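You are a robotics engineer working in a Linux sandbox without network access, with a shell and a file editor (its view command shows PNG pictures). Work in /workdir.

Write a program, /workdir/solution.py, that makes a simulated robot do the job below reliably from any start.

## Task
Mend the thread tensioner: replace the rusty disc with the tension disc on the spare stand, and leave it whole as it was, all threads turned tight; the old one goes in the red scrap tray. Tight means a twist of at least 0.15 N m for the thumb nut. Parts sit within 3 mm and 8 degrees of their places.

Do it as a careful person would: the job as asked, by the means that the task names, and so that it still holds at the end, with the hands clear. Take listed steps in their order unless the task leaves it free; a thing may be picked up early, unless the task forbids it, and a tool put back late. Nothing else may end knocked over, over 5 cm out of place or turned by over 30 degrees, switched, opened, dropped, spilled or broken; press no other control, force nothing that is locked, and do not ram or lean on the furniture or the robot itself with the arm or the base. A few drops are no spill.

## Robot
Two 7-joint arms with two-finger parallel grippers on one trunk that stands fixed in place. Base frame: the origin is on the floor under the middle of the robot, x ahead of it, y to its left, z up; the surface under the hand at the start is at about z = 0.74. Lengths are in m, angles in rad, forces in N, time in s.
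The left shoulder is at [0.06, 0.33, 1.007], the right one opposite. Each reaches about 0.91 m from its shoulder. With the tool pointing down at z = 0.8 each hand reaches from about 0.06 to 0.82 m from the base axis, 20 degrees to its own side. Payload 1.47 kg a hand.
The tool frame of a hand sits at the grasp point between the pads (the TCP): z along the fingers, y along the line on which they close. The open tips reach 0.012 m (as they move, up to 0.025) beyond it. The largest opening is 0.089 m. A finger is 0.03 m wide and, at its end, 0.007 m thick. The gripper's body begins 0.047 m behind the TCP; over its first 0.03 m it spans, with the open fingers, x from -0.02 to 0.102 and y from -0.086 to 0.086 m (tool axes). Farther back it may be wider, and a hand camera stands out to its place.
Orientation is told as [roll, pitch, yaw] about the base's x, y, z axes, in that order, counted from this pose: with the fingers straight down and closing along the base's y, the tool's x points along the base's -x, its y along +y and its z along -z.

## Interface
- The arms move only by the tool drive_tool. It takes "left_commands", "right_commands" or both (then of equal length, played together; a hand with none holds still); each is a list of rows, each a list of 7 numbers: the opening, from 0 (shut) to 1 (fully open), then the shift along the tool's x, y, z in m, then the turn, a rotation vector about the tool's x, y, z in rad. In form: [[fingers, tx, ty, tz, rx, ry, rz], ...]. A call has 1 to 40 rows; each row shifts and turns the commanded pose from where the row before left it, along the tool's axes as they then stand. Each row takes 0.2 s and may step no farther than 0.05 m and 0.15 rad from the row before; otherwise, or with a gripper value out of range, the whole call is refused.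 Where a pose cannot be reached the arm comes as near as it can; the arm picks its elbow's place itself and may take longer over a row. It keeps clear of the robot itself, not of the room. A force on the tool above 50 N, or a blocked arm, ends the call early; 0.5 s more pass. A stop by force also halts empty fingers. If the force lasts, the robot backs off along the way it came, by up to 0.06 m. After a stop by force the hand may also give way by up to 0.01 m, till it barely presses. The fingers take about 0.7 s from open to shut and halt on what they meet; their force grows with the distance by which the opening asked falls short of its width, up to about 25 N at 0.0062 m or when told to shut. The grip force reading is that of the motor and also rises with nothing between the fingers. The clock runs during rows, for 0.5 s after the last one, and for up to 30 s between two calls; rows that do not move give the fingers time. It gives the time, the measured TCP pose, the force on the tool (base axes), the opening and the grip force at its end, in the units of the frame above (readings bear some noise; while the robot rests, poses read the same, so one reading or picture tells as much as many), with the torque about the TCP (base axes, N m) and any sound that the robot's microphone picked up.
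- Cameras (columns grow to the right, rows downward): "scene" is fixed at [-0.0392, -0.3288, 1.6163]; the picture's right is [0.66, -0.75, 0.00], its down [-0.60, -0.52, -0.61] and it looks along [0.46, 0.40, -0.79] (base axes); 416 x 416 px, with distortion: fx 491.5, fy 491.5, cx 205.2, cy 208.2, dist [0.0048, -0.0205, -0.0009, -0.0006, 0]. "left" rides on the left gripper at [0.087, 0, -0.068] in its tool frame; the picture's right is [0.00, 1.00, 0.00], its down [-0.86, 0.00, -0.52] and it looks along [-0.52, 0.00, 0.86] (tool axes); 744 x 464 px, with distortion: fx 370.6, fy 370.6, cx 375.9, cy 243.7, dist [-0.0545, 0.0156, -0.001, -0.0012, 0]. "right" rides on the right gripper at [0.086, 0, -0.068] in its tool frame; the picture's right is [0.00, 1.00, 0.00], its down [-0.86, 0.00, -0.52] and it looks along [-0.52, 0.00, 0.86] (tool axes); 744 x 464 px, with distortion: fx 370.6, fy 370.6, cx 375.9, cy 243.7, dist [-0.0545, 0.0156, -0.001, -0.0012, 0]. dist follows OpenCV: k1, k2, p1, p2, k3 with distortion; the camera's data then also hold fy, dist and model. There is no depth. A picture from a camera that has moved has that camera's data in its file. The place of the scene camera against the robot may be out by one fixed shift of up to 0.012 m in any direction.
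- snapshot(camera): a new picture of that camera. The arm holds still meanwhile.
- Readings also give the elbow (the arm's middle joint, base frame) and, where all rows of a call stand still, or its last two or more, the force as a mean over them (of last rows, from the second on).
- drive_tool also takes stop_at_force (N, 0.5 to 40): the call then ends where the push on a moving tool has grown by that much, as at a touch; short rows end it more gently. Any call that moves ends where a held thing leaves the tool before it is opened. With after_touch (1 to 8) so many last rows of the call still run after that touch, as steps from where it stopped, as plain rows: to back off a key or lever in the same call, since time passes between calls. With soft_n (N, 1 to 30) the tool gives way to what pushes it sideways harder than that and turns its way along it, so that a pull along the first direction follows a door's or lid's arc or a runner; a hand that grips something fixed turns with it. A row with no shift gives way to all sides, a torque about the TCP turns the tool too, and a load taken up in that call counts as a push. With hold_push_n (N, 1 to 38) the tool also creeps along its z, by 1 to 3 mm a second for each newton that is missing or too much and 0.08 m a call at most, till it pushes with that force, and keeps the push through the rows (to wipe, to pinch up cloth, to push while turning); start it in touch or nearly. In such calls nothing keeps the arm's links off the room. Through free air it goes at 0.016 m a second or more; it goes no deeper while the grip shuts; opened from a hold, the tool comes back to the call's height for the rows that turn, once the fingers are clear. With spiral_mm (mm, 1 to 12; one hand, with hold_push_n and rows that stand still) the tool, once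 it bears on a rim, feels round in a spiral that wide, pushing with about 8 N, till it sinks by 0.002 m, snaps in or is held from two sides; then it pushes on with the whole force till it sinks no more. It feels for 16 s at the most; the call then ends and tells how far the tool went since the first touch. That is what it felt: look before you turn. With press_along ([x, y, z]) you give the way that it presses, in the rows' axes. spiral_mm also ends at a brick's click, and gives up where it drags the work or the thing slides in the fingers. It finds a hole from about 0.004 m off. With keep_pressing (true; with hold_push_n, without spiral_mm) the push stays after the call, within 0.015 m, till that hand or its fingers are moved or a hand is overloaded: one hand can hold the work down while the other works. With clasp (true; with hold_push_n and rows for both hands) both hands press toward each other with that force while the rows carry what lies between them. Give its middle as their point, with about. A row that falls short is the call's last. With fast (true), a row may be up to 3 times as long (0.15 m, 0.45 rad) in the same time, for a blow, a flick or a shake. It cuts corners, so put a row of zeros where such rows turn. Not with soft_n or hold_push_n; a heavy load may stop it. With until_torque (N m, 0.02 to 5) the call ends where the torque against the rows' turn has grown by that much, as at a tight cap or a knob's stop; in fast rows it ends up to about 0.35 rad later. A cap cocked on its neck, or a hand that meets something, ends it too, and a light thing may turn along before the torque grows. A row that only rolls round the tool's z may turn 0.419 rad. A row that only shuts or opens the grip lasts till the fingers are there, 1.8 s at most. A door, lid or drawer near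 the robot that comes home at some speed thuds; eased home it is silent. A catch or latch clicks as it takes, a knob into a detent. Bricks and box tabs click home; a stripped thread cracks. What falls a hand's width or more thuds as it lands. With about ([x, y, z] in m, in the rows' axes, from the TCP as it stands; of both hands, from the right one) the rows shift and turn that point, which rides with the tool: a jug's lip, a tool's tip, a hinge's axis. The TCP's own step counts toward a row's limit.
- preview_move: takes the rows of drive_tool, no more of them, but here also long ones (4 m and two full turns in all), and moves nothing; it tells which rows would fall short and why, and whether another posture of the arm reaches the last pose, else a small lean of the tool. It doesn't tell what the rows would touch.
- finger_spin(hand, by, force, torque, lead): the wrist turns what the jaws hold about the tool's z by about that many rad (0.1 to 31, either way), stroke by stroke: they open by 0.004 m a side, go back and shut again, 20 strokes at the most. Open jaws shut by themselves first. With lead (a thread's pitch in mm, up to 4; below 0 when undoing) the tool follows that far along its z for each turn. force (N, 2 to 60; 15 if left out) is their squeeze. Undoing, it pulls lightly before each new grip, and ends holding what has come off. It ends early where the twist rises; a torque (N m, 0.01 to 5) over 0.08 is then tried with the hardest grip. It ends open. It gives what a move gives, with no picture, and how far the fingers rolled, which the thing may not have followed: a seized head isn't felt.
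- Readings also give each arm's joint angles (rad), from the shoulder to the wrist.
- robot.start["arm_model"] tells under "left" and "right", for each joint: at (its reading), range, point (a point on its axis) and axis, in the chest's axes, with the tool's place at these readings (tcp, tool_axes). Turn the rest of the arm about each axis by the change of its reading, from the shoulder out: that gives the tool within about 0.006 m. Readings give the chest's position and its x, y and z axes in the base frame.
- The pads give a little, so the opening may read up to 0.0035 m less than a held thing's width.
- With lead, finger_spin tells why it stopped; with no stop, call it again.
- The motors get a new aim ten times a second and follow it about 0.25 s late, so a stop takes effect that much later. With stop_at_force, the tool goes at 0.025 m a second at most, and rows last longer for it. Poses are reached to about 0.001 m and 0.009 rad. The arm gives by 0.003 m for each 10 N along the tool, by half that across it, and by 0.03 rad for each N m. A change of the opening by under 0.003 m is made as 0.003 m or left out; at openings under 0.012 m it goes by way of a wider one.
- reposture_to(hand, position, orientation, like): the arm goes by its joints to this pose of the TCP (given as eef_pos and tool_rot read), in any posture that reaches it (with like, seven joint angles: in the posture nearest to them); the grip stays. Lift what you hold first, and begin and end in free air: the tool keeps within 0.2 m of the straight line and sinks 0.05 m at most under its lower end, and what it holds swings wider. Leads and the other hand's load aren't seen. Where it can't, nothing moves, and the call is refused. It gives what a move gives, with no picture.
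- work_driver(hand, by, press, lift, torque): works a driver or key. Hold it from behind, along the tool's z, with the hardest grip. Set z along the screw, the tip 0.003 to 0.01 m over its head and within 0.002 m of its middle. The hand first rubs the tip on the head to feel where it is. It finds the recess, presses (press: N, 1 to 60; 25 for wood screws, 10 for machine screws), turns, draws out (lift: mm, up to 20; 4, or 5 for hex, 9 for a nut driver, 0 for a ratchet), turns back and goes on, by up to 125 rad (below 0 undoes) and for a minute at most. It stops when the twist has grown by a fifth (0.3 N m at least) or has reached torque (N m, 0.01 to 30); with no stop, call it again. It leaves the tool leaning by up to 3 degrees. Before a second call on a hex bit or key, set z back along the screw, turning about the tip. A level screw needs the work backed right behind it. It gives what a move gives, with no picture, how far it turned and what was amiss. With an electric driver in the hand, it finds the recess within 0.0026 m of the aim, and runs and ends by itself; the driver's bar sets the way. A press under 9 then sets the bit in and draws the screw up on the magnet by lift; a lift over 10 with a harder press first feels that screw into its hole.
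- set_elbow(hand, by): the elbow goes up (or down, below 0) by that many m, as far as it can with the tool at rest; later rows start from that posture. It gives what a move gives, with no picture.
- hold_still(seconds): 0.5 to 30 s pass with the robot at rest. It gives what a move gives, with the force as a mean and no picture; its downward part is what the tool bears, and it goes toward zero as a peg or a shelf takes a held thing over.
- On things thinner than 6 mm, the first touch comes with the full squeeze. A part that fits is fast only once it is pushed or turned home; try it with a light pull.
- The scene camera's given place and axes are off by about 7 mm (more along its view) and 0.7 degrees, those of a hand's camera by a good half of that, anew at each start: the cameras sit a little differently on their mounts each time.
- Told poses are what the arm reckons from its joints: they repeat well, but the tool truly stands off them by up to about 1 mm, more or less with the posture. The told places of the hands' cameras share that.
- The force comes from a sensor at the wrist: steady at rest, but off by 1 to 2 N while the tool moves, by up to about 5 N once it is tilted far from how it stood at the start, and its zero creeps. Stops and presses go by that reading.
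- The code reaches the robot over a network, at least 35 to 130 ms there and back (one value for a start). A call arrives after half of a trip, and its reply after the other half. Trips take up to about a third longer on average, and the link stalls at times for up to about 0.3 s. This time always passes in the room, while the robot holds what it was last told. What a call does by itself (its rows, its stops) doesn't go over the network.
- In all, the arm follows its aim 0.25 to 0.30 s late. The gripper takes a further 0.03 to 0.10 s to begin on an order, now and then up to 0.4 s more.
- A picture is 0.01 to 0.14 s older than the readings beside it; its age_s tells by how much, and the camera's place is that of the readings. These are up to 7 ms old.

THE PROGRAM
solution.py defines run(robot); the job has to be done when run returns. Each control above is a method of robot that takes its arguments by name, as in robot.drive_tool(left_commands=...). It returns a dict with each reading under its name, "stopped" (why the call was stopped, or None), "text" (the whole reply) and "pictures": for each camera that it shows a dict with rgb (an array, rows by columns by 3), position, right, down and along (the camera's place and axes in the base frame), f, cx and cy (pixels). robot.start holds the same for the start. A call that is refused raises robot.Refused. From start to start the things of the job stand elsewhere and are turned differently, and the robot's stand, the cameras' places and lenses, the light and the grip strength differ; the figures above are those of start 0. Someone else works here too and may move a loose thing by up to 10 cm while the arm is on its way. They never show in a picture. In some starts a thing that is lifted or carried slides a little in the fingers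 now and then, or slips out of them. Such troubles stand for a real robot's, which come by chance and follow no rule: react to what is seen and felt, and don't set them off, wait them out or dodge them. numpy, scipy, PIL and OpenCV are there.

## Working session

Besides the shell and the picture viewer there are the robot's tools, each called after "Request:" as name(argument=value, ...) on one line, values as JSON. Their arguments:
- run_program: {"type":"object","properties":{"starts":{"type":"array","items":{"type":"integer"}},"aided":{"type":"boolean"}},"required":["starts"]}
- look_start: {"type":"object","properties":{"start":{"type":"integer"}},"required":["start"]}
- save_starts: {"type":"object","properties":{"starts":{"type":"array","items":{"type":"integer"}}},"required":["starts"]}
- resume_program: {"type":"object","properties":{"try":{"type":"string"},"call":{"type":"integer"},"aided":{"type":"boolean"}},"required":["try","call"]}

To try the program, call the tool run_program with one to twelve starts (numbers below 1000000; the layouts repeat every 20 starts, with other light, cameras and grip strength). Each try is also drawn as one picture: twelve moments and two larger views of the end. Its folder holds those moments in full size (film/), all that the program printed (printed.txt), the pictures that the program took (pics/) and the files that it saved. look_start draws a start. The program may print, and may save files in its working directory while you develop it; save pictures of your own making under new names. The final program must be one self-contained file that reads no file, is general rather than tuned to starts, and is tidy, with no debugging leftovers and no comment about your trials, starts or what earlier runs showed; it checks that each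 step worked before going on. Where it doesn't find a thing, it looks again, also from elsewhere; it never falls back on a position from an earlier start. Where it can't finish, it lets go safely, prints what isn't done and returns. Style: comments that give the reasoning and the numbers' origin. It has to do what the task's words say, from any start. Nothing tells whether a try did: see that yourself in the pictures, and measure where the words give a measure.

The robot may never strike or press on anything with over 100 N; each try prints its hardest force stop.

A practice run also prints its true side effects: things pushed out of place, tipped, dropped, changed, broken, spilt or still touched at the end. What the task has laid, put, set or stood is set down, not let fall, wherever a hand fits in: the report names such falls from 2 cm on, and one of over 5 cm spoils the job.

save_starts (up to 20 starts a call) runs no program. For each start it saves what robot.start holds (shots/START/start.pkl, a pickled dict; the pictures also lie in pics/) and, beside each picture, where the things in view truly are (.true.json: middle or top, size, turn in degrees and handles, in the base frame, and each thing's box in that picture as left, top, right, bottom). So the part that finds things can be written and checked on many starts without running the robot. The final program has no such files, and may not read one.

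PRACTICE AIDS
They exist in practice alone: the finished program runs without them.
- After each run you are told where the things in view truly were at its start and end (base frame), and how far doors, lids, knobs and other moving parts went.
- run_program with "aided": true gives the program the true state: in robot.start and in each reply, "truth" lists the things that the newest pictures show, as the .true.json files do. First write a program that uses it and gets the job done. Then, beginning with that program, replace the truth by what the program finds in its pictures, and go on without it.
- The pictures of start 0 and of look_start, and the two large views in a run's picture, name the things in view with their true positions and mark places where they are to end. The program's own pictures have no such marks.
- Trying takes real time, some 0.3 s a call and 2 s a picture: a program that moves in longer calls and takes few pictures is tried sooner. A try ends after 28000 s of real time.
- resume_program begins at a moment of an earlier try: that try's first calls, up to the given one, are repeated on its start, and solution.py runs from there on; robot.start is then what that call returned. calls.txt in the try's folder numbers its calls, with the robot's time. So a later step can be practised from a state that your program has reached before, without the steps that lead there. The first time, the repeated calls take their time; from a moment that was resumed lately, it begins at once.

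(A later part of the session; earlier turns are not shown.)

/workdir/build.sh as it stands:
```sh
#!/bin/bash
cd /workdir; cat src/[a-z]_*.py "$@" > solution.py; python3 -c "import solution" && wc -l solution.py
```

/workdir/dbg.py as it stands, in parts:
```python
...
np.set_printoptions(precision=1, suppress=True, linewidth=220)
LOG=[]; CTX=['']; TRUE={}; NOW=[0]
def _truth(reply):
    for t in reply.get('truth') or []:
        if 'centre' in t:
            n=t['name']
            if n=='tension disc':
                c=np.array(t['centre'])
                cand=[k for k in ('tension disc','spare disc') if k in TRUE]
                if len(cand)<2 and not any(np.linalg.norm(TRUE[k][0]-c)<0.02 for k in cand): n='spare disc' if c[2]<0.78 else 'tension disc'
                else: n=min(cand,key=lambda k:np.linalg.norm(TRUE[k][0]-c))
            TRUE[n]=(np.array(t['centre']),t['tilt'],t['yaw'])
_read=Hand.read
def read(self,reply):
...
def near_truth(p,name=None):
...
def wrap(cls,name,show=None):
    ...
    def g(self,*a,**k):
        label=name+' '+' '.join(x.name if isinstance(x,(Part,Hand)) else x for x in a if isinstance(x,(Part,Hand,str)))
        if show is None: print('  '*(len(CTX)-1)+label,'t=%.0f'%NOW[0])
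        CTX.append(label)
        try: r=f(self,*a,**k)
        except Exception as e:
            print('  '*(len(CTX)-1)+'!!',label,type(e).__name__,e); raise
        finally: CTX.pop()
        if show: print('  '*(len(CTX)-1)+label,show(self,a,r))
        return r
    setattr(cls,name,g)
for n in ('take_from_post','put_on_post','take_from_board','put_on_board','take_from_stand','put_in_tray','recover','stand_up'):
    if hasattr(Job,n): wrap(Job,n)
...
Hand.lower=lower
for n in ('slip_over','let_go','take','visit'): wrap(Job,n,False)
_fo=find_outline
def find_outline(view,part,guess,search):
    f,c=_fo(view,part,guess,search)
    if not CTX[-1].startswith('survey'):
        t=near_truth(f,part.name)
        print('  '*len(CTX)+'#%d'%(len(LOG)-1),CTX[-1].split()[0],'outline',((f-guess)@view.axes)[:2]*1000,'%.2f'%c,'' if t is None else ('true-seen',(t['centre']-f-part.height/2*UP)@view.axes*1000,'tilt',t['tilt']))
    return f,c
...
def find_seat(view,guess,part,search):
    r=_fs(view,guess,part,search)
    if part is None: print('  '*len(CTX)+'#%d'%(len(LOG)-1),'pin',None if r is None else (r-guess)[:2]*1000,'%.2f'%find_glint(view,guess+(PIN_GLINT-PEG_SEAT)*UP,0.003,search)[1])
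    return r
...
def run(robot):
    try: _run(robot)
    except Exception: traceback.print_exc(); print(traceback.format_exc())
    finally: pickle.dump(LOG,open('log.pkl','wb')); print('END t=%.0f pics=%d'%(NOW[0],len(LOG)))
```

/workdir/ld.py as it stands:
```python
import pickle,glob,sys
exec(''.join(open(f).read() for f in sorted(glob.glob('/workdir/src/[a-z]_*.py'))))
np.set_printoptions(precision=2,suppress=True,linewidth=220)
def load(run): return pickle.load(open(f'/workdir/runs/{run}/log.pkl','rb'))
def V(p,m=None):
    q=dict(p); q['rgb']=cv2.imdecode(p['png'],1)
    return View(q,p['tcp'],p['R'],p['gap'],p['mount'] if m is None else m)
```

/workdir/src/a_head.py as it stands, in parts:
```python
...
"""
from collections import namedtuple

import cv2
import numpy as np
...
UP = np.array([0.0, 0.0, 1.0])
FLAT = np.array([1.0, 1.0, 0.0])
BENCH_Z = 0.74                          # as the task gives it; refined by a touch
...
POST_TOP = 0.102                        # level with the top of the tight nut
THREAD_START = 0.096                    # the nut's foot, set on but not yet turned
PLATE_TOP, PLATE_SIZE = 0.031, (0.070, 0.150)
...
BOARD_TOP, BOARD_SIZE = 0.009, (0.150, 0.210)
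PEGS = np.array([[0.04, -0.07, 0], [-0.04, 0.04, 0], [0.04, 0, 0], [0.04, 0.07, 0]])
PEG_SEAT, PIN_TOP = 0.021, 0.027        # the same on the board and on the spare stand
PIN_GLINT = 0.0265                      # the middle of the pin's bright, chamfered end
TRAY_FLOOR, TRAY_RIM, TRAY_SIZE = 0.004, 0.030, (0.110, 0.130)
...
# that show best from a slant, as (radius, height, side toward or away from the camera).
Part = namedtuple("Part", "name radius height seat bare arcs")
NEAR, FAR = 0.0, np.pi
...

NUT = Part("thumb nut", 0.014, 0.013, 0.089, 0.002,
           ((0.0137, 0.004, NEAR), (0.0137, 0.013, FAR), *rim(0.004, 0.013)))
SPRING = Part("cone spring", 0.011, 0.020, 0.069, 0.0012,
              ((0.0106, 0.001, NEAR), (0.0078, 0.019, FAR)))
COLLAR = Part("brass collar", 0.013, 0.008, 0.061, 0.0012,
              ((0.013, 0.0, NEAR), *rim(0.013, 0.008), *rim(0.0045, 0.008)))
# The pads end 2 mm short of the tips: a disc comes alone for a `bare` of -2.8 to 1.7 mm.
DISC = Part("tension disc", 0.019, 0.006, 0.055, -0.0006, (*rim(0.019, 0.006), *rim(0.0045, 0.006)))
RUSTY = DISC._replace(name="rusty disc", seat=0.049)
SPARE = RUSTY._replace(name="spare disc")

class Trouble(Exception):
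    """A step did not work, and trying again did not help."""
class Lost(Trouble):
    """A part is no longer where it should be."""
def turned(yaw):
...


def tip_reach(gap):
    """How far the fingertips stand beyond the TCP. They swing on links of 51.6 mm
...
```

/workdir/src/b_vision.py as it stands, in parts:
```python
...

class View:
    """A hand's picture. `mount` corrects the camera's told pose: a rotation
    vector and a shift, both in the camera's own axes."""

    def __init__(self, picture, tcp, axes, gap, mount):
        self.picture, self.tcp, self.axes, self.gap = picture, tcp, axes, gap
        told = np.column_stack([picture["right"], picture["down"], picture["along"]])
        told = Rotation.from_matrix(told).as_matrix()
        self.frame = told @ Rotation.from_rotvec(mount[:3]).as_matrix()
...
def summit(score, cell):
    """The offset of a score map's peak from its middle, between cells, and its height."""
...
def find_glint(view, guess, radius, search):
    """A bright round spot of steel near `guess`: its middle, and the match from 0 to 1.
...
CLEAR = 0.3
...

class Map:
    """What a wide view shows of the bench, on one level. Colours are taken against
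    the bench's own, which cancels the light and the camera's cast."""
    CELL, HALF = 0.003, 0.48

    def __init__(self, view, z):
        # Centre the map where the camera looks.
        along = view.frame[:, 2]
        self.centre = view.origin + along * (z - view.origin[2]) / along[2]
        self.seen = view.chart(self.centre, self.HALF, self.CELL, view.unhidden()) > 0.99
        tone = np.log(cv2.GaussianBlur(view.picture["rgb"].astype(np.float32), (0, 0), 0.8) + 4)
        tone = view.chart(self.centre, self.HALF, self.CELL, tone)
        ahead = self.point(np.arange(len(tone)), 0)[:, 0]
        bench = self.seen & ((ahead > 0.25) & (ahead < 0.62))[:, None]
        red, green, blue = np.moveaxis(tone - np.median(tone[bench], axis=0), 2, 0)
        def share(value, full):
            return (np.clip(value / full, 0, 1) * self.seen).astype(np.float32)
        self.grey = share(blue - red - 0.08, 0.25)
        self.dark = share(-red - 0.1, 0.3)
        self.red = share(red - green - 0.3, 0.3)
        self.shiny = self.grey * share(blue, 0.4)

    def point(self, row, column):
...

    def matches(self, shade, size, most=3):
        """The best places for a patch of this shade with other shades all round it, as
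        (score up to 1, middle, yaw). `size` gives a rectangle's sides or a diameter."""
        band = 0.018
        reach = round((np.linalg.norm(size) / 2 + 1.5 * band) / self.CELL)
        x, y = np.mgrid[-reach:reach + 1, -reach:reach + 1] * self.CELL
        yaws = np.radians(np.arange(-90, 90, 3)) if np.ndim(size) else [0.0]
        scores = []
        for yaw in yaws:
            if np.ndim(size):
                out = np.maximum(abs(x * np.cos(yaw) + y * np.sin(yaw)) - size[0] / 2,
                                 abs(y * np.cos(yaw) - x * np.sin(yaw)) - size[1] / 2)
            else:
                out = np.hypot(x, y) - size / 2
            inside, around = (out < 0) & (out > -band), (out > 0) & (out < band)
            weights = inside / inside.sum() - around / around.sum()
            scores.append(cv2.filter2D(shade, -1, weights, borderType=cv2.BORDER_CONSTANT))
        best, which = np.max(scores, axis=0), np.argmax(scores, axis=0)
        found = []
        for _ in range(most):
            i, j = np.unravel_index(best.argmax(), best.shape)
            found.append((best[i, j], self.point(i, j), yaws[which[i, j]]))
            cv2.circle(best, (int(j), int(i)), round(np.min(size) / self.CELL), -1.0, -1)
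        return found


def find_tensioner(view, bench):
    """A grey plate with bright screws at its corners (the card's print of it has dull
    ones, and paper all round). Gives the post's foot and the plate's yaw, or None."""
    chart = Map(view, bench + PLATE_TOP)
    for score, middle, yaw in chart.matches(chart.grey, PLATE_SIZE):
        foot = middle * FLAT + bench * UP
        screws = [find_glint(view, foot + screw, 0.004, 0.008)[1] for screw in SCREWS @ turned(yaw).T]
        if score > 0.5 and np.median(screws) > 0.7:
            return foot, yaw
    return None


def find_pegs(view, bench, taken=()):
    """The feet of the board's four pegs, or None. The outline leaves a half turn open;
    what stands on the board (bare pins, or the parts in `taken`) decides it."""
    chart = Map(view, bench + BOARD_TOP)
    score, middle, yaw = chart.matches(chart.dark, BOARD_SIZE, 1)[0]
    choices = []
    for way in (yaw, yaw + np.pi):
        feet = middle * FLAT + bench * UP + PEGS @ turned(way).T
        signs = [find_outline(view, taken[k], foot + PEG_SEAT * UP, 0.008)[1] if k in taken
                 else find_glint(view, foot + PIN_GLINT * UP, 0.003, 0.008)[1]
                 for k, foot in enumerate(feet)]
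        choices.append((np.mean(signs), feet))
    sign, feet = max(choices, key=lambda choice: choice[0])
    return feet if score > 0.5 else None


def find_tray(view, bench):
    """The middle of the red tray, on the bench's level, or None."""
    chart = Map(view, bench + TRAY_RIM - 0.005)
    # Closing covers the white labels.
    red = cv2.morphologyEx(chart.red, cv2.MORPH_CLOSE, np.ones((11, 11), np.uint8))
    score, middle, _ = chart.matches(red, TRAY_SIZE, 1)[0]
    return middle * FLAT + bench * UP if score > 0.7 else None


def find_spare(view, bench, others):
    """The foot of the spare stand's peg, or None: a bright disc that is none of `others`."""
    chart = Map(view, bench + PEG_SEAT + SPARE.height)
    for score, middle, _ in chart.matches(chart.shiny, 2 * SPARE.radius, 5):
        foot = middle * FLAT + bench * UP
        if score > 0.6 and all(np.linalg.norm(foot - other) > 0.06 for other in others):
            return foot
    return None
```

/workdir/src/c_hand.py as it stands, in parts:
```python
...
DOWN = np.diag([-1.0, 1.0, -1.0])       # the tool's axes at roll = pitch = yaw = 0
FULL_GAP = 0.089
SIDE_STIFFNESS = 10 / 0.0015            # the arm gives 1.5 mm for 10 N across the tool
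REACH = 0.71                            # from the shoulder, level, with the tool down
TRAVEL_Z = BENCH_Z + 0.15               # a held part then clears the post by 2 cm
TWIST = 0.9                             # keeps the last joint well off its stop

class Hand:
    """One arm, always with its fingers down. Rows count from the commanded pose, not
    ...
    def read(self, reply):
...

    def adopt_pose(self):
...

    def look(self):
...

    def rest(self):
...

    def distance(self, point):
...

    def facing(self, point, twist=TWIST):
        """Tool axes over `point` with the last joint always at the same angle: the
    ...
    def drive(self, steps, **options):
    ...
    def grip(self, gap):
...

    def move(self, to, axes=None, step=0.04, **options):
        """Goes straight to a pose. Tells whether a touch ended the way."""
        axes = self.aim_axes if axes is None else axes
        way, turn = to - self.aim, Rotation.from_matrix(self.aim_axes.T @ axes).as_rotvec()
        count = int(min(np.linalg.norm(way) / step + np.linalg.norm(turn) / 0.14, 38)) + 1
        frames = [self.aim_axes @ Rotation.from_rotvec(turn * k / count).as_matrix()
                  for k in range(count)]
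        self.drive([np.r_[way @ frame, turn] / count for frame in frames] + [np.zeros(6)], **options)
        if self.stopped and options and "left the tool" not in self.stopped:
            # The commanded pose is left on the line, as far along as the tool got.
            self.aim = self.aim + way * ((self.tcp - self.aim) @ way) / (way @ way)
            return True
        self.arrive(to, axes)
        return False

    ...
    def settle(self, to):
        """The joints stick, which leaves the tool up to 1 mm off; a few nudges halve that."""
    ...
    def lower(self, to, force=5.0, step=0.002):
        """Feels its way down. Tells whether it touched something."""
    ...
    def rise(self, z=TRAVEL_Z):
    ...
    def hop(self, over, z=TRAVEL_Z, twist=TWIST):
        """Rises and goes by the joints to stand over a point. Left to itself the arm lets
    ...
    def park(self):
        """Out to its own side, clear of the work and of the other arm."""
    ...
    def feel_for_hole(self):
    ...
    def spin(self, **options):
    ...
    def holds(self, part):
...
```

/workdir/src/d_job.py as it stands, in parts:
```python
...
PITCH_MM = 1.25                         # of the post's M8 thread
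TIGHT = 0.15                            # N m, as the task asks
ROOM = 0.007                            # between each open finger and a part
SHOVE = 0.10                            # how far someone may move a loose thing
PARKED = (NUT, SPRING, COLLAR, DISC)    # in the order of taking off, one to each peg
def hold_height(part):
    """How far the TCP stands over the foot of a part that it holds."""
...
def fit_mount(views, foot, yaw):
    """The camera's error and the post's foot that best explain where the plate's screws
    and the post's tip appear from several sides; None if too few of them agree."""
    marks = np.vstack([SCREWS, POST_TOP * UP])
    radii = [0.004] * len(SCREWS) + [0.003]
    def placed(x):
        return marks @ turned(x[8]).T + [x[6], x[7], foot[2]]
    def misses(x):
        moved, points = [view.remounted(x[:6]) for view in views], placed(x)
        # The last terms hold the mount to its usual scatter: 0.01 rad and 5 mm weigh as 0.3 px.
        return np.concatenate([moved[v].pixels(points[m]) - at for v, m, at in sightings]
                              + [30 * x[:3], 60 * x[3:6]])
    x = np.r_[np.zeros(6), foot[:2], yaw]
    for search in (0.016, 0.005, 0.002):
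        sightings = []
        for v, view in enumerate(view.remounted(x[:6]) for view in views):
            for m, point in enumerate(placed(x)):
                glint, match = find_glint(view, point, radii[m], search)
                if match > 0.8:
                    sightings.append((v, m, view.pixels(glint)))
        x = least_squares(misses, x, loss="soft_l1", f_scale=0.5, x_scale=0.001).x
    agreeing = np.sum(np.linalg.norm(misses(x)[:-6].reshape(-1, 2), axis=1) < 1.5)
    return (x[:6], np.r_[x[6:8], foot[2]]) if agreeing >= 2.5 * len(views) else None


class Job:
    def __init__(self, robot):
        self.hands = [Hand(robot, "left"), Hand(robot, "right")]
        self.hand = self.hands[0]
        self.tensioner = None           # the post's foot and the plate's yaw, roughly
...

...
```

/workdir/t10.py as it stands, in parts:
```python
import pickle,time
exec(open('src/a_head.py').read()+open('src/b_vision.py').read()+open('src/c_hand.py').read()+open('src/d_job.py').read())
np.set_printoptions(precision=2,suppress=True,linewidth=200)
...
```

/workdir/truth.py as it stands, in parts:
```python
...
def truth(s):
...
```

```bash
cd /workdir && cat > t15.py <<'E'
from ld import *
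import collections,json,re
P={p.name:p for p in (NUT,SPRING,COLLAR,DISC,RUSTY,SPARE)}
VAR=[(0.0003,0.15,0),(0.0003,0.15,1),(0.0004,0.1,1),(0.0004,0.2,1),(0.0005,0.1,2)]
def fo(view,part,guess,search,sig,c,k):
    cell=0.0002; span=round(search/cell); toward=np.arctan2(*(view.origin-guess)[1::-1])
    score=np.zeros((2*span+1,2*span+1),np.float32); arc=np.radians(np.linspace(-55,55,23))
    for radius,height,side in part.arcs:
        chart=view.chart(guess+height*UP,search+radius+0.002,cell)
        tone=cv2.GaussianBlur(np.sqrt(chart),(0,0),sig/cell); sx,sy=np.gradient(tone,axis=(0,1)); mid=(len(chart)-1)/2
        for cos,sin in zip(np.cos(toward+side+arc),np.sin(toward+side+arc)):
            at=(mid+radius*sin/cell,mid+radius*cos/cell)
            a,b=cv2.getRectSubPix(sx,score.shape,at),cv2.getRectSubPix(sy,score.shape,at)
            r=np.linalg.norm(cos*a+sin*b,axis=2); t=np.linalg.norm(cos*b-sin*a,axis=2)
            score+=(r-k*t)/(r+k*t+c)
    sh,cl=summit(score/(len(part.arcs)*len(arc)),cell); return guess+sh,cl
D=collections.defaultdict(list)
def add(key,v,part,g,s): D[part.name.split()[-1],key].append([fo(v,part,g,s,*x)[1] for x in VAR])
for s in (0,2,5,6,8,9,10):
    L=load(f'012_start{s}'); txt=open(f'runs/012_start{s}/printed.txt').read()
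    post={m[0]:np.array([float(x) for x in m[1].split(',')])/1000 for m in re.findall(r"calibrate  \('(\w+)', array\(.*?\), array\(\[(.*?)\]",txt)}
    for p in L:
        a=p['tag'].split(' ',1); pp=post[p['hand']]; v=V(p)
        near=np.linalg.norm((p['tcp']-pp)[:2])<0.01
        if a[0]=='check_grasp':
            part=P[a[1]]; add('+hand',v,part,p['tcp']+p['R'][:,2]*hold_height(part),0.004)
            if near and p['tcp'][2]>0.885: add('-post',v,part,pp+part.seat*UP,0.003)
        if a[0]=='let_go':
            part=P[a[1]]
            if near: add('+post',v,part,pp+part.seat*UP,0.003)
            elif part is not RUSTY:
                c=p['tcp']*FLAT+(pp[2]+PEG_SEAT)*UP; add('+peg',v,part,c,0.004)
                for o in (NUT,SPRING,COLLAR,DISC):
                    if o is not part and s<6: add('-other',v,o,c,0.008)
        if a[0]=='visit' and a[1]=='peg board' and p['gap']<0.039 and p['tcp'][2]>0.885 and s<6:
            c=p['tcp']*FLAT+(pp[2]+PEG_SEAT)*UP
            if find_glint(v,c+0.0055*UP,0.003,0.01)[1]>0.8 and not any(np.linalg.norm((t['centre']-c))<0.02 for t in p['truth']):
                for part in (NUT,SPRING,COLLAR,DISC): add('-peg',v,part,c,0.008)
for k in sorted(D): a=np.array(D[k]); print('%-20s'%' '.join(k),len(a),(a.min(0) if k[1][0]=='+' else a.max(0)),np.median(a,0))
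E
time python3 t15.py
```

```text
collar +hand         28 [0.67 0.43 0.46 0.39 0.27] [0.72 0.51 0.54 0.46 0.37]
collar +peg          7 [0.76 0.64 0.69 0.6  0.58] [0.81 0.67 0.71 0.63 0.61]
collar +post         7 [0.65 0.35 0.37 0.32 0.21] [0.68 0.38 0.4  0.35 0.24]
collar -other        9 [0.69 0.39 0.46 0.38 0.33] [0.58 0.35 0.4  0.34 0.25]
collar -peg          13 [0.52 0.24 0.27 0.23 0.12] [0.5  0.22 0.25 0.21 0.1 ]
collar -post         14 [0.4  0.17 0.18 0.15 0.06] [ 0.38  0.09  0.09  0.07 -0.08]
disc +hand           56 [0.57 0.38 0.44 0.35 0.29] [0.67 0.49 0.55 0.45 0.42]
disc +peg            7 [0.79 0.66 0.68 0.61 0.57] [0.88 0.79 0.81 0.74 0.74]
disc +post           14 [0.59 0.41 0.42 0.37 0.28] [0.68 0.48 0.5  0.45 0.36]
disc -other          9 [0.6  0.42 0.43 0.39 0.3 ] [0.57 0.31 0.32 0.29 0.17]
disc -peg            13 [0.53 0.24 0.28 0.23 0.14] [0.49 0.18 0.22 0.17 0.06]
disc -post           14 [0.49 0.23 0.25 0.2  0.1 ] [0.44 0.15 0.17 0.13 0.  ]
nut +hand            26 [0.73 0.41 0.49 0.43 0.37] [0.82 0.57 0.63 0.57 0.51]
nut +peg             7 [0.71 0.42 0.46 0.39 0.31] [0.76 0.49 0.53 0.46 0.39]
nut +post            6 [0.85 0.55 0.59 0.54 0.43] [0.86 0.58 0.62 0.57 0.45]
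nut -other           9 [0.7  0.51 0.56 0.48 0.43] [0.64 0.38 0.41 0.37 0.26]
nut -peg             13 [0.51 0.23 0.26 0.22 0.12] [0.48 0.2  0.23 0.19 0.09]
nut -post            13 [0.71 0.27 0.28 0.25 0.08] [ 0.62  0.2   0.18  0.17 -0.03]
spring +hand         28 [0.73 0.5  0.51 0.44 0.29] [0.78 0.6  0.63 0.54 0.45]
spring +peg          7 [0.85 0.74 0.77 0.7  0.66] [0.87 0.77 0.8  0.74 0.71]
spring +post         7 [0.7  0.38 0.4  0.34 0.21] [0.76 0.46 0.46 0.42 0.29]
spring -other        9 [0.79 0.57 0.61 0.54 0.45] [0.64 0.38 0.41 0.37 0.25]
spring -peg          13 [0.57 0.38 0.42 0.35 0.3 ] [0.53 0.35 0.4  0.33 0.28]
spring -post         14 [0.64 0.29 0.3  0.25 0.15] [0.58 0.24 0.24 0.21 0.07]
real	0m41.773s
user	0m33.839s
sys	0m2.227s
```

```bash
cd /workdir && python3 - <<'E'
p='src/a_head.py'; s=open(p).read()
s=s.replace('Part = namedtuple("Part", "name radius height seat bare arcs")','Part = namedtuple("Part", "name colour radius height seat bare arcs")')
s=s.replace('Part("thumb nut", ','Part("thumb nut", "black", ').replace('Part("cone spring", ','Part("cone spring", "steel", ').replace('Part("brass collar", ','Part("brass collar", "brass", ')
s=s.replace('Part("tension disc", 0.019, 0.006, 0.055, -0.0006, (','Part("tension disc", "steel", 0.019, 0.006, 0.055, -0.0006,\n            (')
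s=s.replace('''RUSTY = DISC._replace(name="rusty disc", seat=0.049)
SPARE = RUSTY._replace(name="spare disc")''','''SPARE = DISC._replace(name="spare disc", seat=0.049)
RUSTY = SPARE._replace(name="rusty disc", colour="rust")''')
open(p,'w').write(s)

p='src/b_vision.py'; s=open(p).read()
a=s.index("def find_outline"); b=s.index("class Map:")
s=s[:a]+'''def find_outline(views, part, guess, search):
    """An upright part near `guess`: the middle of its foot, and how clear its outline is
    in the worst of the views.

    Each arc spans 55 degrees to either side: beyond that the fingers may be. A point
    of it counts up to 1 where the colour steps across the arc, down to -1 along it."""
    cell = 0.0002
    size = (2 * round(search / cell) + 1,) * 2
    spread = np.radians(np.linspace(-55, 55, 23))
    scores = np.zeros((len(views), *size))
    for view, score in zip(views, scores):
        toward = np.arctan2(*(view.origin - guess)[1::-1])
        for radius, height, side in part.arcs:
            chart = view.chart(guess + height * UP, search + radius + 0.002, cell)
            # Square roots even out the cameras' grain between light and shade.
            slopes = np.gradient(cv2.GaussianBlur(np.sqrt(chart), (0, 0), 2), axis=(0, 1))
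            for angle in toward + side + spread:
                cos, sin = np.cos(angle), np.sin(angle)
                at = (len(chart) - 1) / 2 + radius / cell * np.array([sin, cos])
                x, y = (cv2.getRectSubPix(slope, size, tuple(at)) for slope in slopes)
                across = np.linalg.norm(cos * x + sin * y, axis=2)
                along = np.linalg.norm(cos * y - sin * x, axis=2)
                score += (across - along) / (across + along + 0.1)
    shift, clear = summit(scores.min(axis=0) / (len(part.arcs) * len(spread)), cell)
    return guess + shift, clear


def find_seat(view, guess, part, search):
    """The seat of the peg near `guess`, bare or with `part` on it, or None."""
    if part is not None:
        seat, clear = find_outline([view], part, guess, search)
        return seat if clear > CLEAR else None
    pin = (PIN_GLINT - PEG_SEAT) * UP
    glint, match = find_glint(view, guess + pin, 0.003, search)
    return glint - pin if match > 0.62 else None        # the board's grain reaches 0.55


'''+s[b:]
s=s.replace('''class View:''','''CLEAR = 0.33                            # between a part's outline and that of clutter


class View:''',1)
s=s.replace('''        self.shiny = self.grey * share(blue, 0.4)
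''','''        self.colours = {"steel": self.grey * share(blue, 0.4),
                        "black": self.grey * share(-red - 0.5, 0.3),
                        "brass": share(green - blue - 0.2, 0.25) * share(red + 0.5, 0.2),
                        "rust": share(red - green - 0.1, 0.15) * share(green - blue + 0.2, 0.15)}
''')
a=s.index("def find_pegs"); b=s.index("def find_tray")
s=s[:a]+'''def find_pegs(view, bench, taken):
    """The feet of the board's four pegs, or None. The dark outline gives the board's
    place but for a half turn; three of its pegs (bare, or with the parts in `taken`)
    must then be found in their pattern."""
    chart = Map(view, bench + BOARD_TOP)
    for score, middle, yaw in chart.matches(chart.dark, BOARD_SIZE):
        for way in (yaw, yaw + np.pi) if score > 0.4 else ():
            rough = middle * FLAT + (bench + PEG_SEAT) * UP + PEGS @ turned(way).T
            seats = {k: find_seat(view, seat, taken.get(k), 0.012) for k, seat in enumerate(rough)}
            for three in combinations([k for k in seats if seats[k] is not None], 3):
                # As complex numbers, turning and shifting the pattern is a linear fit.
                seen = np.array([complex(*seats[k][:2]) for k in three])
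                pattern = PEGS[:, 0] + 1j * PEGS[:, 1]
                turn, shift = np.polyfit(pattern[list(three)], seen, 1)
                feet = turn * pattern + shift
                if abs(abs(turn) - 1) < 0.04 and abs(feet[list(three)] - seen).max() < 0.002:
                    return np.column_stack([feet.real, feet.imag, np.full(len(feet), bench)])
    return None


'''+s[b:]
a=s.index("def find_spare")
s=s[:a]+'''def find_patch(view, part, z, others, least):
    """A patch of the part's size and colour on the level `z` that scores over `least`,
    or None. Patches in line with any point of `others` are those things, and patches
    with white all round are the card's prints."""
    chart = Map(view, z)
    paper = cv2.blur(chart.colours["steel"], (31, 31))
    for score, middle, _ in chart.matches(chart.colours[part.colour], 2 * part.radius, 10):
        ray = (middle - view.origin) / (middle - view.origin)[2]
        apart = min(np.linalg.norm(view.origin + ray * (other - view.origin)[2] - other)
                    for other in others)
        if score > least and apart > 0.022 and paper[chart.cell_at(middle)] < 0.35:
            return middle
    return None

'''
s=s.replace('''    def matches(self, shade''','''    def cell_at(self, point):
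        return tuple(np.round((point - self.centre + self.HALF)[:2] / self.CELL).astype(int))

    def matches(self, shade''')
open(p,'w').write(s)
p='src/a_head.py'; s=open(p).read()
s=s.replace("from collections import namedtuple\n","from collections import namedtuple\nfrom itertools import combinations\n")
open(p,'w').write(s)

p='src/d_job.py'; s=open(p).read()
a=s.index("class Job:")
s=s[:a]+'''def rectangle(middle, size, yaw):
    """Points along the edges of a rectangle."""
    edge = [point for t in np.linspace(-1, 1, 21) for point in ((t, -1), (t, 1), (-1, t), (1, t))]
    return middle + np.pad(np.multiply(edge, size) / 2, ((0, 0), (0, 1))) @ turned(yaw).T


class Job:
    def __init__(self, robot):
        self.left, self.right = Hand(robot, "left"), Hand(robot, "right")
        self.hand = self.left           # the one at work; the other is parked
        self.tensioner = None           # the post's foot and the plate's yaw, roughly
        self.places = {}                # where the loose things were last seen
        self.taken = {}                 # the parts on the board, by peg
        self.spare_waits = True
        self.part = None                # the one being moved
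        self.grasp = None               # from the TCP to its foot, in the tool's axes

    @property
    def bench(self):
        return BENCH_Z if self.hand.post is None else self.hand.post[2]

    def use_hand_for(self, place):
        """Hands over where the other arm serves both this place and the post better. The
        one at work stays at it if it would reach the place even after a shove."""
        def rank(hand):
            return (hand.distance(self.tensioner[0]) > REACH,
                    max(hand.distance(place) + SHOVE, REACH), hand is not self.hand)
        best = min(self.left, self.right, key=rank)
        if best is not self.hand:
            self.hand.park()
            self.hand = best
        if best.post is None:
            self.calibrate()

    # Finding things

    def search(self, what, find, near=None):
        """Looks down from one station after another, the best for `near` first."""
        hand = self.hand
        stations = [np.array([x, hand.side * y, 0])
                    for x in (0.38, 0.26) for y in (0.20, 0.0, 0.38, -0.14)]
        if near is not None:
            # From this height the clear part of the picture lies about 0.08 m ahead.
            stations.sort(key=lambda station: np.linalg.norm((station + [0.08, 0, 0] - near)[:2]))
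        for station in stations:
            hand.hop(station, z=BENCH_Z + 0.34, twist=0.6)
            found = find(hand.look())
            if found is not None:
                return found
        raise Trouble(f"the {what} is nowhere to be seen")

    def lookalikes(self, part):
        """Points on the things that might be taken for this part."""
        points = [self.tensioner[0] + z * UP for z in (0.05, 0.07, 0.09)]
        points += [self.places["peg board"][peg] + (PEG_SEAT + other.height) * UP
                   for peg, other in self.taken.items() if other is not part]
        if self.spare_waits and part is not SPARE:
            points.append(self.places["spare stand"] + PIN_TOP * UP)
        return points

    def find_spare(self, view):
        top = find_patch(view, SPARE, self.bench + PIN_TOP, self.lookalikes(SPARE), 0.7)
        return None if top is None else top - PIN_TOP * UP

    def survey(self, name):
        find = {"peg board": lambda view: find_pegs(view, self.bench, self.taken),
                "scrap tray": lambda view: find_tray(view, self.bench),
                "spare stand": self.find_spare}[name]
        near = np.reshape(self.places.get(name, self.tensioner[0]), (-1, 3)).mean(axis=0)
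        self.places[name] = self.search(name, find, near)

    def visit(self, name, peg=None, part=None):
        """Goes to stand over a peg, bare or with `part` on it, and gives its seat. It is
        sought from the travelling height and then from close by; if it isn't there
        at either look, it has been moved, and is surveyed anew."""
        hand = self.hand
        for attempt in range(3):
            if attempt:
                self.survey(name)
            foot = self.places[name] if peg is None else self.places[name][peg]
            seat = foot * FLAT + (self.bench + PEG_SEAT) * UP
            hand.hop(seat)
            seat = find_seat(hand.look(), seat, part, 0.010)
            # Any lower than 8 cm, a held disc would hide the pin.
            if seat is not None and not hand.lower(seat + 0.08 * UP, force=8, step=0.005):
                seat = find_seat(hand.look(), seat, part, 0.003)
                if seat is not None:
                    foot[:2] = seat[:2]
                    return seat
        raise Lost(f"the {self.part.name} or its peg isn't to be seen on the {name}")

    # Learning the hand's camera

    def calibrate(self):
        """The camera sits up to 9 mm off its told place, and the nut has to meet the post
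        within 0.5 mm. So the tensioner, which is fixed, serves as a gauge."""
        hand = self.hand
        hand.grip(FULL_GAP)
        for _ in range(2):
            foot, yaw = self.tensioner
            hand.hop(foot, z=foot[2] + 0.18)
            views = []
            # Turning the wrist parts the camera's error from the post's place; the
            # side step and the two heights part its tilt from its shift.
            for twist, height, aside in ((0.5, 0.16, 0.05), (0.5, 0.135, 0), (2.0, 0.135, 0),
                                         (3.5, 0.135, 0), (2.7, 0.18, 0), (TWIST, 0.18, 0),
                                         (TWIST, 0.135, 0)):
                axes = hand.facing(foot, twist)
                hand.move(foot + height * UP + aside * hand.side * axes[:, 1], axes)
                views.append(hand.look())
            fit = fit_mount(views, foot, yaw)
            if fit is not None:
                break
            self.tensioner = self.search("tensioner", find_tensioner, foot)
        else:
            raise Trouble("the tensioner's screws can't be made out")
        mount, foot, yaw = fit
        self.tensioner = foot, yaw
        hand.post = self.feel_post(foot + POST_TOP * UP) - POST_TOP * UP
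        # Pictures can't tell a higher bench from a lower camera; the touch does.
        hand.mount = mount + np.r_[np.zeros(3), (hand.post - foot) * UP @ views[-1].frame]

    def feel_post(self, top):
        """The middle of the post's top: its height by a touch, and its place by the push
        on the hand when it grips the post or the nut from two sides in turn."""
        hand = self.hand
        hand.move(top + (tip_reach(0) + 0.012) * UP)
        hand.grip(0)
        if not hand.lower(hand.aim - 0.024 * UP, force=3, step=0.001):
            raise Trouble("the post's top can't be felt")
        top = top * FLAT + (hand.tcp[2] - tip_reach(hand.gap)) * UP
        hand.rise(hand.aim[2] + 0.005)
        hand.open_for(NUT)
        for twist in (TWIST + np.pi / 2, TWIST):
            hand.move(top + (hold_height(NUT) - NUT.height) * UP, hand.facing(top, twist), step=0.01)
            hand.rest()
            free = hand.force
            hand.grip(0)
            hand.rest()
            across = hand.axes[:, 1] * FLAT
            top = top + across * ((hand.tcp - top + (hand.force - free) / SIDE_STIFFNESS) @ across)
            hand.open_for(NUT)
        return top

    # Handling the part

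    def take(self, foot, leeway=0.003):
        """Grips the part that the hand stands over, and lifts it. The fingertips may meet
        what it lies on by up to `leeway` sooner than expected."""
        hand, part = self.hand, self.part
        hand.open_for(part)
        at = foot + hold_height(part) * UP
        hand.move(hand.aim * UP + foot * FLAT)
        if hand.lower(at, force=6, step=0.004):
            if hand.tcp[2] - at[2] > leeway:
                raise Lost(f"something is in the way of the {part.name}")
            # They reach 2 mm farther as they shut.
            at = foot * FLAT + (hand.tcp[2] + 0.0025) * UP
        hand.settle(at)
        hand.grip(0)
        self.lift(foot)

    def lift(self, foot):
        hand = self.hand
        self.grasp = (foot - hand.tcp) @ hand.axes * [1, 0, 1]
        if not hand.holds(self.part):
            raise Lost(f"the {self.part.name} isn't between the fingers")
        hand.rise()
        self.check_grasp()

    def check_grasp(self):
        """Makes sure that the part is still held, and sees where it now sits. The pads
        centre it one way; the other way it may be off, or have slid."""
        hand = self.hand
        foot, clear = find_outline([hand.look()], self.part, hand.tcp + hand.axes @ self.grasp, 0.007)
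        if not hand.holds(self.part) or clear < CLEAR:
            raise Lost(f"the {self.part.name} doesn't sit square in the fingers")
        self.grasp[0] = (foot - hand.tcp) @ hand.axes[:, 0]

    def slip_over(self, seat, guide):
        """Slides the part down a pin or the post, which stands `guide` over `seat`."""
        hand = self.hand
        for _ in range(3):
            hand.move(seat + (guide + 0.018) * UP - hand.aim_axes @ self.grasp, step=0.02)
            self.check_grasp()
            home = seat - hand.aim_axes @ self.grasp
            if not hand.lower(home + (guide + 0.003) * UP):
                hand.settle(home + (guide + 0.003) * UP)
            for _ in range(3):
                hand.lower(hand.aim * FLAT + (home[2] - 0.004) * UP)
                if not hand.holds(self.part):
                    raise Lost(f"the {self.part.name} slipped out")
                # A touch above the guide's top shows how far the part has slid down.
                slid = max(hand.tcp[2] - home[2] - guide, 0)
                self.grasp[2] += slid
                home[2] += slid
                # Left on the guide's rim, it would be at least 5 mm short.
                if hand.tcp[2] - home[2] < 0.0035:
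                    return
                hand.feel_for_hole()
            hand.rise(home[2] + guide + 0.01)
        raise Lost(f"the {self.part.name} won't go on")

    def touch_down(self, floor):
        """Lowers the part on to a flat surface. Tells how much too soon it met something."""
        hand = self.hand
        home = floor - hand.aim_axes @ self.grasp
        hand.move(home * FLAT + hand.aim * UP)
        if not hand.lower(home + 0.008 * UP, force=6, step=0.004):
            hand.lower(home - 0.008 * UP, force=3, step=0.001)
        # Fingertips that bear on the tray would drag it along as they open.
        hand.move(hand.aim + 0.001 * UP)
        return hand.tcp[2] - home[2]

    def let_go(self, seat, search=0.004):
        """Opens, rises and gives where the part's foot is seen."""
        hand = self.hand
        hand.open_for(self.part)
        hand.rise()
        foot, clear = find_outline([hand.look()], self.part, seat, search)
        if clear < 0.75 * CLEAR:        # lenient, as it has just been felt to be there
            raise Lost(f"the {self.part.name} hasn't stayed in its place")
        return foot

    def take_from_post(self):
        self.hand.hop(self.hand.post)
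        if self.part is NUT:
            self.unscrew()
        else:
            self.take(self.hand.post + self.part.seat * UP)

    def put_on_post(self):
        self.hand.hop(self.hand.post)
        seat = self.hand.post + self.part.seat * UP
        if self.part is NUT:
            self.screw_on(seat)
        else:
            self.slip_over(seat, POST_TOP - self.part.seat)
            self.let_go(seat)

    def take_from_board(self):
        peg = PARKED.index(self.part)
        seat = self.visit("peg board", peg, self.part)
        del self.taken[peg]
        self.take(seat)

    def put_on_board(self):
        peg = PARKED.index(self.part)
        seat = self.visit("peg board", peg)
        self.slip_over(seat, PIN_TOP - PEG_SEAT)
        self.let_go(seat, search=0.006)
        self.taken[peg] = self.part

    def take_from_stand(self):
        self.spare_waits = False
        self.take(self.visit("spare stand", part=SPARE))

    def put_in_tray(self):
        hand = self.hand
        for attempt in range(3):
            if attempt:
                self.survey("scrap tray")
            hand.hop(self.places["scrap tray"])
            tray = find_tray(hand.look(), self.bench)
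            if tray is None:
                continue
            self.check_grasp()
            if self.touch_down(tray + TRAY_FLOOR * UP) < 0.012:     # else it met the rim
                foot = self.let_go(tray + TRAY_FLOOR * UP, search=0.010)
                tray = find_tray(hand.look(), self.bench)
                if tray is None or np.linalg.norm((foot - tray)[:2]) > min(TRAY_SIZE) / 2:
                    raise Lost("the rusty disc isn't in the tray")
                return
        raise Trouble("the scrap tray can't be made out from close by")

    # The thread

    def square_up(self):
        """Spinning lets the tool drift; this sets it upright on the post's axis again."""
        hand = self.hand
        x, y, _ = -hand.axes[:, 0]
        at = hand.post * FLAT + hand.tcp * UP
        hand.move(at, turned(np.arctan2(y, x)) @ DOWN)
        hand.settle(at)

    def unscrew(self):
        hand = self.hand
        hand.open_for(NUT)
        hand.move(hand.post + (NUT.seat + hold_height(NUT)) * UP, step=0.01)
        for _ in range(6):              # a call makes under 3 turns, and the thread has 6.3
            self.square_up()
            hand.spin(by=-31, lead=-PITCH_MM)
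            if hand.holds(NUT):
                # The last pull leaves its foot 1 mm under the post's top.
                self.lift(hand.post + (POST_TOP - 0.001) * UP)
                return
        raise Trouble("the thumb nut won't come off")

    def screw_on(self, seat):
        hand = self.hand
        # The nut has to be down on the thread's start before the fingers open to turn it.
        self.slip_over(hand.post + THREAD_START * UP, POST_TOP - THREAD_START)
        for _ in range(6):
            hand.spin(by=31, lead=PITCH_MM, torque=TIGHT + 0.1)
            if hand.gap < NUT.radius:
                raise Lost("the thumb nut fell off the post")
            twisted = "torque" in hand.stopped
            self.square_up()
            if twisted and self.is_tight():
                # Seen at a slant of 45 degrees, a nut that stands high seems as far aside.
                if np.linalg.norm(self.let_go(seat, search=0.006) - seat) > 0.003:
                    raise Lost("the thumb nut has jammed above its place")
                return
        raise Trouble("the thumb nut won't come tight")

    def is_tight(self):
        """Tries the nut with a slow twist, a third over what the task asks."""
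        hand = self.hand
        hand.grip(0)
        hand.drive([[0, 0, 0, 0, 0, 0.01]] * 20, until_torque=TIGHT + 0.05)
        tight = "torque" in hand.stopped
        hand.adopt_pose()
        hand.open_for(NUT)
        return tight

    # Getting a part back

    def lay_aside(self):
        """Sets whatever is held down on the bare bench in front of the tensioner."""
        hand = self.hand
        spot = hand.post - [0.11, 0, 0]
        hand.hop(spot)
        self.touch_down(spot)
        hand.open_for(self.part)
        hand.rise()

    def retrieve(self):
        """Takes the part up again, wherever it has got to."""
        hand, part = self.hand, self.part
        self.taken = {peg: other for peg, other in self.taken.items() if other is not part}
        if hand.holds(part) and hand.opening == 0:
            self.lay_aside()
        near = hand.tcp
        hand.open_for(part)
        hand.hop(hand.post)
        if find_outline([hand.look()], part, hand.post + part.seat * UP, 0.003)[1] > CLEAR:
            self.take_from_post()
            return
        level = self.bench + BOARD_TOP + part.height
        others = self.lookalikes(part)
        patch = self.search(part.name, lambda view: find_patch(view, part, level, others, 0.45), near)
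        foot, clear = self.size_up(patch * FLAT + self.bench * UP)
        hand.hop(foot, twist=self.roomiest_twist(foot))
        if clear > CLEAR:
            self.take(foot + 0.001 * UP)
        else:
            # It leans on something: feel for what it lies on, and grip it there.
            self.take(foot * FLAT + self.bench * UP, leeway=PLATE_TOP + 0.005)

    def size_up(self, near):
        """The foot of a part that lies on any level from the bench to the plate, and how
        clear it is. Views from two sides agree on one level only."""
        hand = self.hand
        hand.grip(FULL_GAP)
        views = []
        for twist in (0.5, 0.5 + np.pi / 2):
            hand.hop(near, twist=twist)
            views.append(hand.look())
        return max((find_outline(views, self.part, near + z * UP, 0.018)
                    for z in np.arange(0, PLATE_TOP + 0.002, 0.0015)), key=lambda found: found[1])

    def roomiest_twist(self, foot):
        """The turn of the wrist that keeps the fingers farthest from pegs and edges, and the
        gripper's body from the post. A leaning part is thus gripped on its level axis."""
        pegs = self.places["peg board"]
        x, y, _ = pegs[3] - pegs[0]
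        board_yaw = np.arctan2(-x, y)
        board = rectangle(pegs[0] - turned(board_yaw) @ PEGS[0], BOARD_SIZE, board_yaw)
        post, plate_yaw = self.tensioner
        low = np.vstack([pegs, post, self.places["spare stand"], board,
                         rectangle(post, PLATE_SIZE, plate_yaw)])
        def room(twist):
            axes = self.hand.facing(foot, twist)
            x, y, _ = ((low - foot) @ axes).T
            fingers = np.hypot(x, abs(y) - self.part.radius - ROOM).min()
            x, y, _ = (post - foot) @ axes
            body = max(abs(x - 0.041) - 0.061, abs(y) - 0.086)      # its span, as given
            return min(fingers, body, 0.035)
        return max(sorted(np.arange(0.5, 3.7, 0.1), key=lambda twist: abs(twist - TWIST)), key=room)

    # The whole

    def shift(self, part, take, put, place):
        self.use_hand_for(np.reshape(self.places[place], (-1, 3)).mean(axis=0))
        self.part = part
        for _ in range(6):
            try:
                take()
                put()
                return
            except Lost as lost:
                print(f"Trying again: {lost}.")
                take = self.retrieve
        raise Trouble(f"the {part.name} keeps getting away")

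    def prepare(self):
        self.right.park()
        self.tensioner = self.search("tensioner", find_tensioner)
        self.calibrate()
        for name in ("peg board", "scrap tray", "spare stand"):
            self.survey(name)

    def steps(self):
        """The job in its order, as (what it is, the method, its arguments)."""
        steps = [("find the things", self.prepare, ())]
        steps += [(f"take off the {part.name}", self.shift,
                   (part, self.take_from_post, self.put_on_board, "peg board")) for part in PARKED]
        steps += [("put the rusty disc in the tray", self.shift,
                   (RUSTY, self.take_from_post, self.put_in_tray, "scrap tray")),
                  ("fit the spare disc", self.shift,
                   (SPARE, self.take_from_stand, self.put_on_post, "spare stand"))]
        steps += [(f"refit the {part.name}", self.shift,
                   (part, self.take_from_board, self.put_on_post, "peg board"))
                  for part in reversed(PARKED)]
        return steps

    def leave(self):
        """Sets down what may still be held, and takes the hand clear."""
        hand = self.hand
        try:
            if self.part is not None and hand.holds(self.part) and hand.opening == 0:
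                self.lay_aside()
            hand.open_for(DISC)
            hand.park()
        except (Trouble, hand.robot.Refused) as trouble:
            print(f"The {hand.name} hand couldn't leave: {trouble}.")


def run(robot):
    job = Job(robot)
    steps = job.steps()
    try:
        while steps:
            _, method, arguments = steps[0]
            method(*arguments)
            steps.pop(0)
        print("Done: the spare disc is fitted, the nut is tight and the rusty disc is in the tray.")
    except (Trouble, robot.Refused) as trouble:
        print(f"Giving up: {trouble}. Not done: {'; '.join(step[0] for step in steps)}.")
    job.leave()
'''
s=s.replace("ROOM = 0.007                            # between each open finger and a part\n","")
s=s.replace('''    """The camera's error and the post's foot that best explain where the plate's screws
    and the post's tip appear from several sides; None if too few of them agree."""''','''    """The camera's error, the post's foot and the plate's yaw that best explain where the
    screws and the post's tip appear from several sides; None if too few of them agree."""''')
s=s.replace("return (x[:6], np.r_[x[6:8], foot[2]]) if","return (x[:6], np.r_[x[6:8], foot[2]], x[8]) if")
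open(p,'w').write(s)
p='src/c_hand.py'; s=open(p).read()
s=s.replace("TWIST = 0.9 ","ROOM = 0.007                            # between each open finger and a part\nTWIST = 0.9 ")
s=s.replace('''    def move(self, to''','''    def open_for(self, part):
        self.grip(2 * (part.radius + ROOM))

    def move(self, to''')
open(p,'w').write(s)
p='src/b_vision.py'; s=open(p).read()
s=s.replace("def find_tensioner(view, bench):","def find_tensioner(view):").replace("chart = Map(view, bench + PLATE_TOP)","chart = Map(view, BENCH_Z + PLATE_TOP)").replace('''        foot = middle * FLAT + bench * UP
        screws''','''        foot = middle * FLAT + BENCH_Z * UP
        screws''')
open(p,'w').write(s)

p='dbg.py'; s=open(p).read()
a=s.index("def _truth"); b=s.index("_read=Hand.read"); s=s[:a]+s[b:]
s=s.replace("LOG=[]; CTX","_print=print; OUT=open('dbg.txt','w')\ndef print(*a):\n    _print(*a,file=OUT); OUT.flush()\n    if str(a[0]).startswith(('Trying','Giving','Done','The ','END','Trace','INJ')): _print(*a)\nLOG=[]; CTX")
s=s.replace("label=name+' '+' '.join(","label=name+' '+(self.part.name+' ' if getattr(self,'part',None) and name not in('visit','survey','calibrate','search') else '')+' '.join(")
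s=s.replace("'recover','stand_up'","'retrieve','lay_aside'")
s=s.replace("for n in ('slip_over'","wrap(Job,'size_up',lambda s,a,r:(a[0]*1000,r[0]*1000,round(r[1],2),near_truth(r[0],s.part.name)))\nwrap(Job,'roomiest_twist',lambda s,a,r:r)\nwrap(Job,'touch_down',lambda s,a,r:r*1000)\nwrap(Job,'is_tight',lambda s,a,r:r)\n_drive=Hand.drive\ndef drive(self,steps,**k):\n    a,m=self.axes,self.moment; _drive(self,steps,**k)\n    if 'until_torque' in k: print('   TWIST Mz',m[2],self.moment[2],'turned %.3f'%Rotation.from_matrix(a.T@self.axes).as_rotvec()[2],self.stopped)\nHand.drive=drive\nfor n in ('slip_over'")
s=s.replace('''def find_outline(view,part,guess,search):
    f,c=_fo(view,part,guess,search)
    if not CTX[-1].startswith('survey'):''','''def find_outline(views,part,guess,search):
    f,c=_fo(views,part,guess,search); view=views[0]
    if not CTX[-1].startswith(('survey','size_up')):''')
s=s.replace("    if part is None: print(","    if part is None and not CTX[-1].startswith('survey'): print(")
s=s.replace("except Exception: traceback.print_exc(); print(traceback.format_exc())","except Exception: print(traceback.format_exc())")
open(p,'w').write(s)
E
./build.sh dbg.py
cat > t16.py <<'E'
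from ld import *
import time
from truth import truth
# the finders on the logged survey pictures, and the patch finder for every part on pictures that show it
P={p.name:p for p in (NUT,SPRING,COLLAR,DISC,RUSTY)}
for s in (0,1,2,3,4,5,6,7,8,9,10,13):
    L=load(f'012_start{s}'); T={t['name']:np.array(t['centre']) for t in truth(s) if 'centre' in t}
    sp=[np.array(t['centre']) for t in truth(s) if t['name']=='tension disc' and t['centre'][2]<0.78][0]; post=T['thumb nut']*FLAT+0.74*UP
    out=[]
    for i,p in enumerate(L):
        if p['tcp'][2]>1.0 and p['tag'].startswith('survey') and i<13:
            v=V(p); f=find_pegs(v,0.7405,{}); g=find_patch(v,SPARE,0.7675,[post+z*UP for z in (0.05,0.07,0.09)],0.7)
            out.append('%s %s'%(None if f is None else (np.abs(f-post-[0,0.25,0]-PEGS)[:,:2].max()*1000).round(1),None if g is None else (np.linalg.norm((g-sp)[:2])*1000).round(1)))
    print(s,' | '.join(out))
E
python3 t16.py
```

```text
1018 solution.py
0 0.6 3.9 | 0.5 1.5 | None 2.2 | 0.6 2.4
1 2.9 4.3 | 7.4 2.8 | 2.1 2.9
2 1.1 2.8 | 1.4 1.1 | 1.3 0.9
3 2.2 2.9 | 2.8 0.7 | 2.8 0.7
4 1.5 2.8 | 1.4 1.8 | 2.3 1.6 | 1.1 1.1
5 3.0 2.4 | 2.8 2.9 | 2.7 2.9
6 5.5 2.1 | 6.1 2.0 | 6.1 2.1
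7 1.6 2.8 | 1.5 3.0 | 1.7 3.0
8 2.0 2.5 | 1.0 2.0 | 0.8 1.9
9 2.8 0.5 | 2.9 0.6 | 3.2 None | 2.5 1.1
10 4.0 None | 4.4 None | 4.4 None | 2.2 5.4
13 3.1 None | 2.9 None | 2.9 None | 2.8 2.7
```

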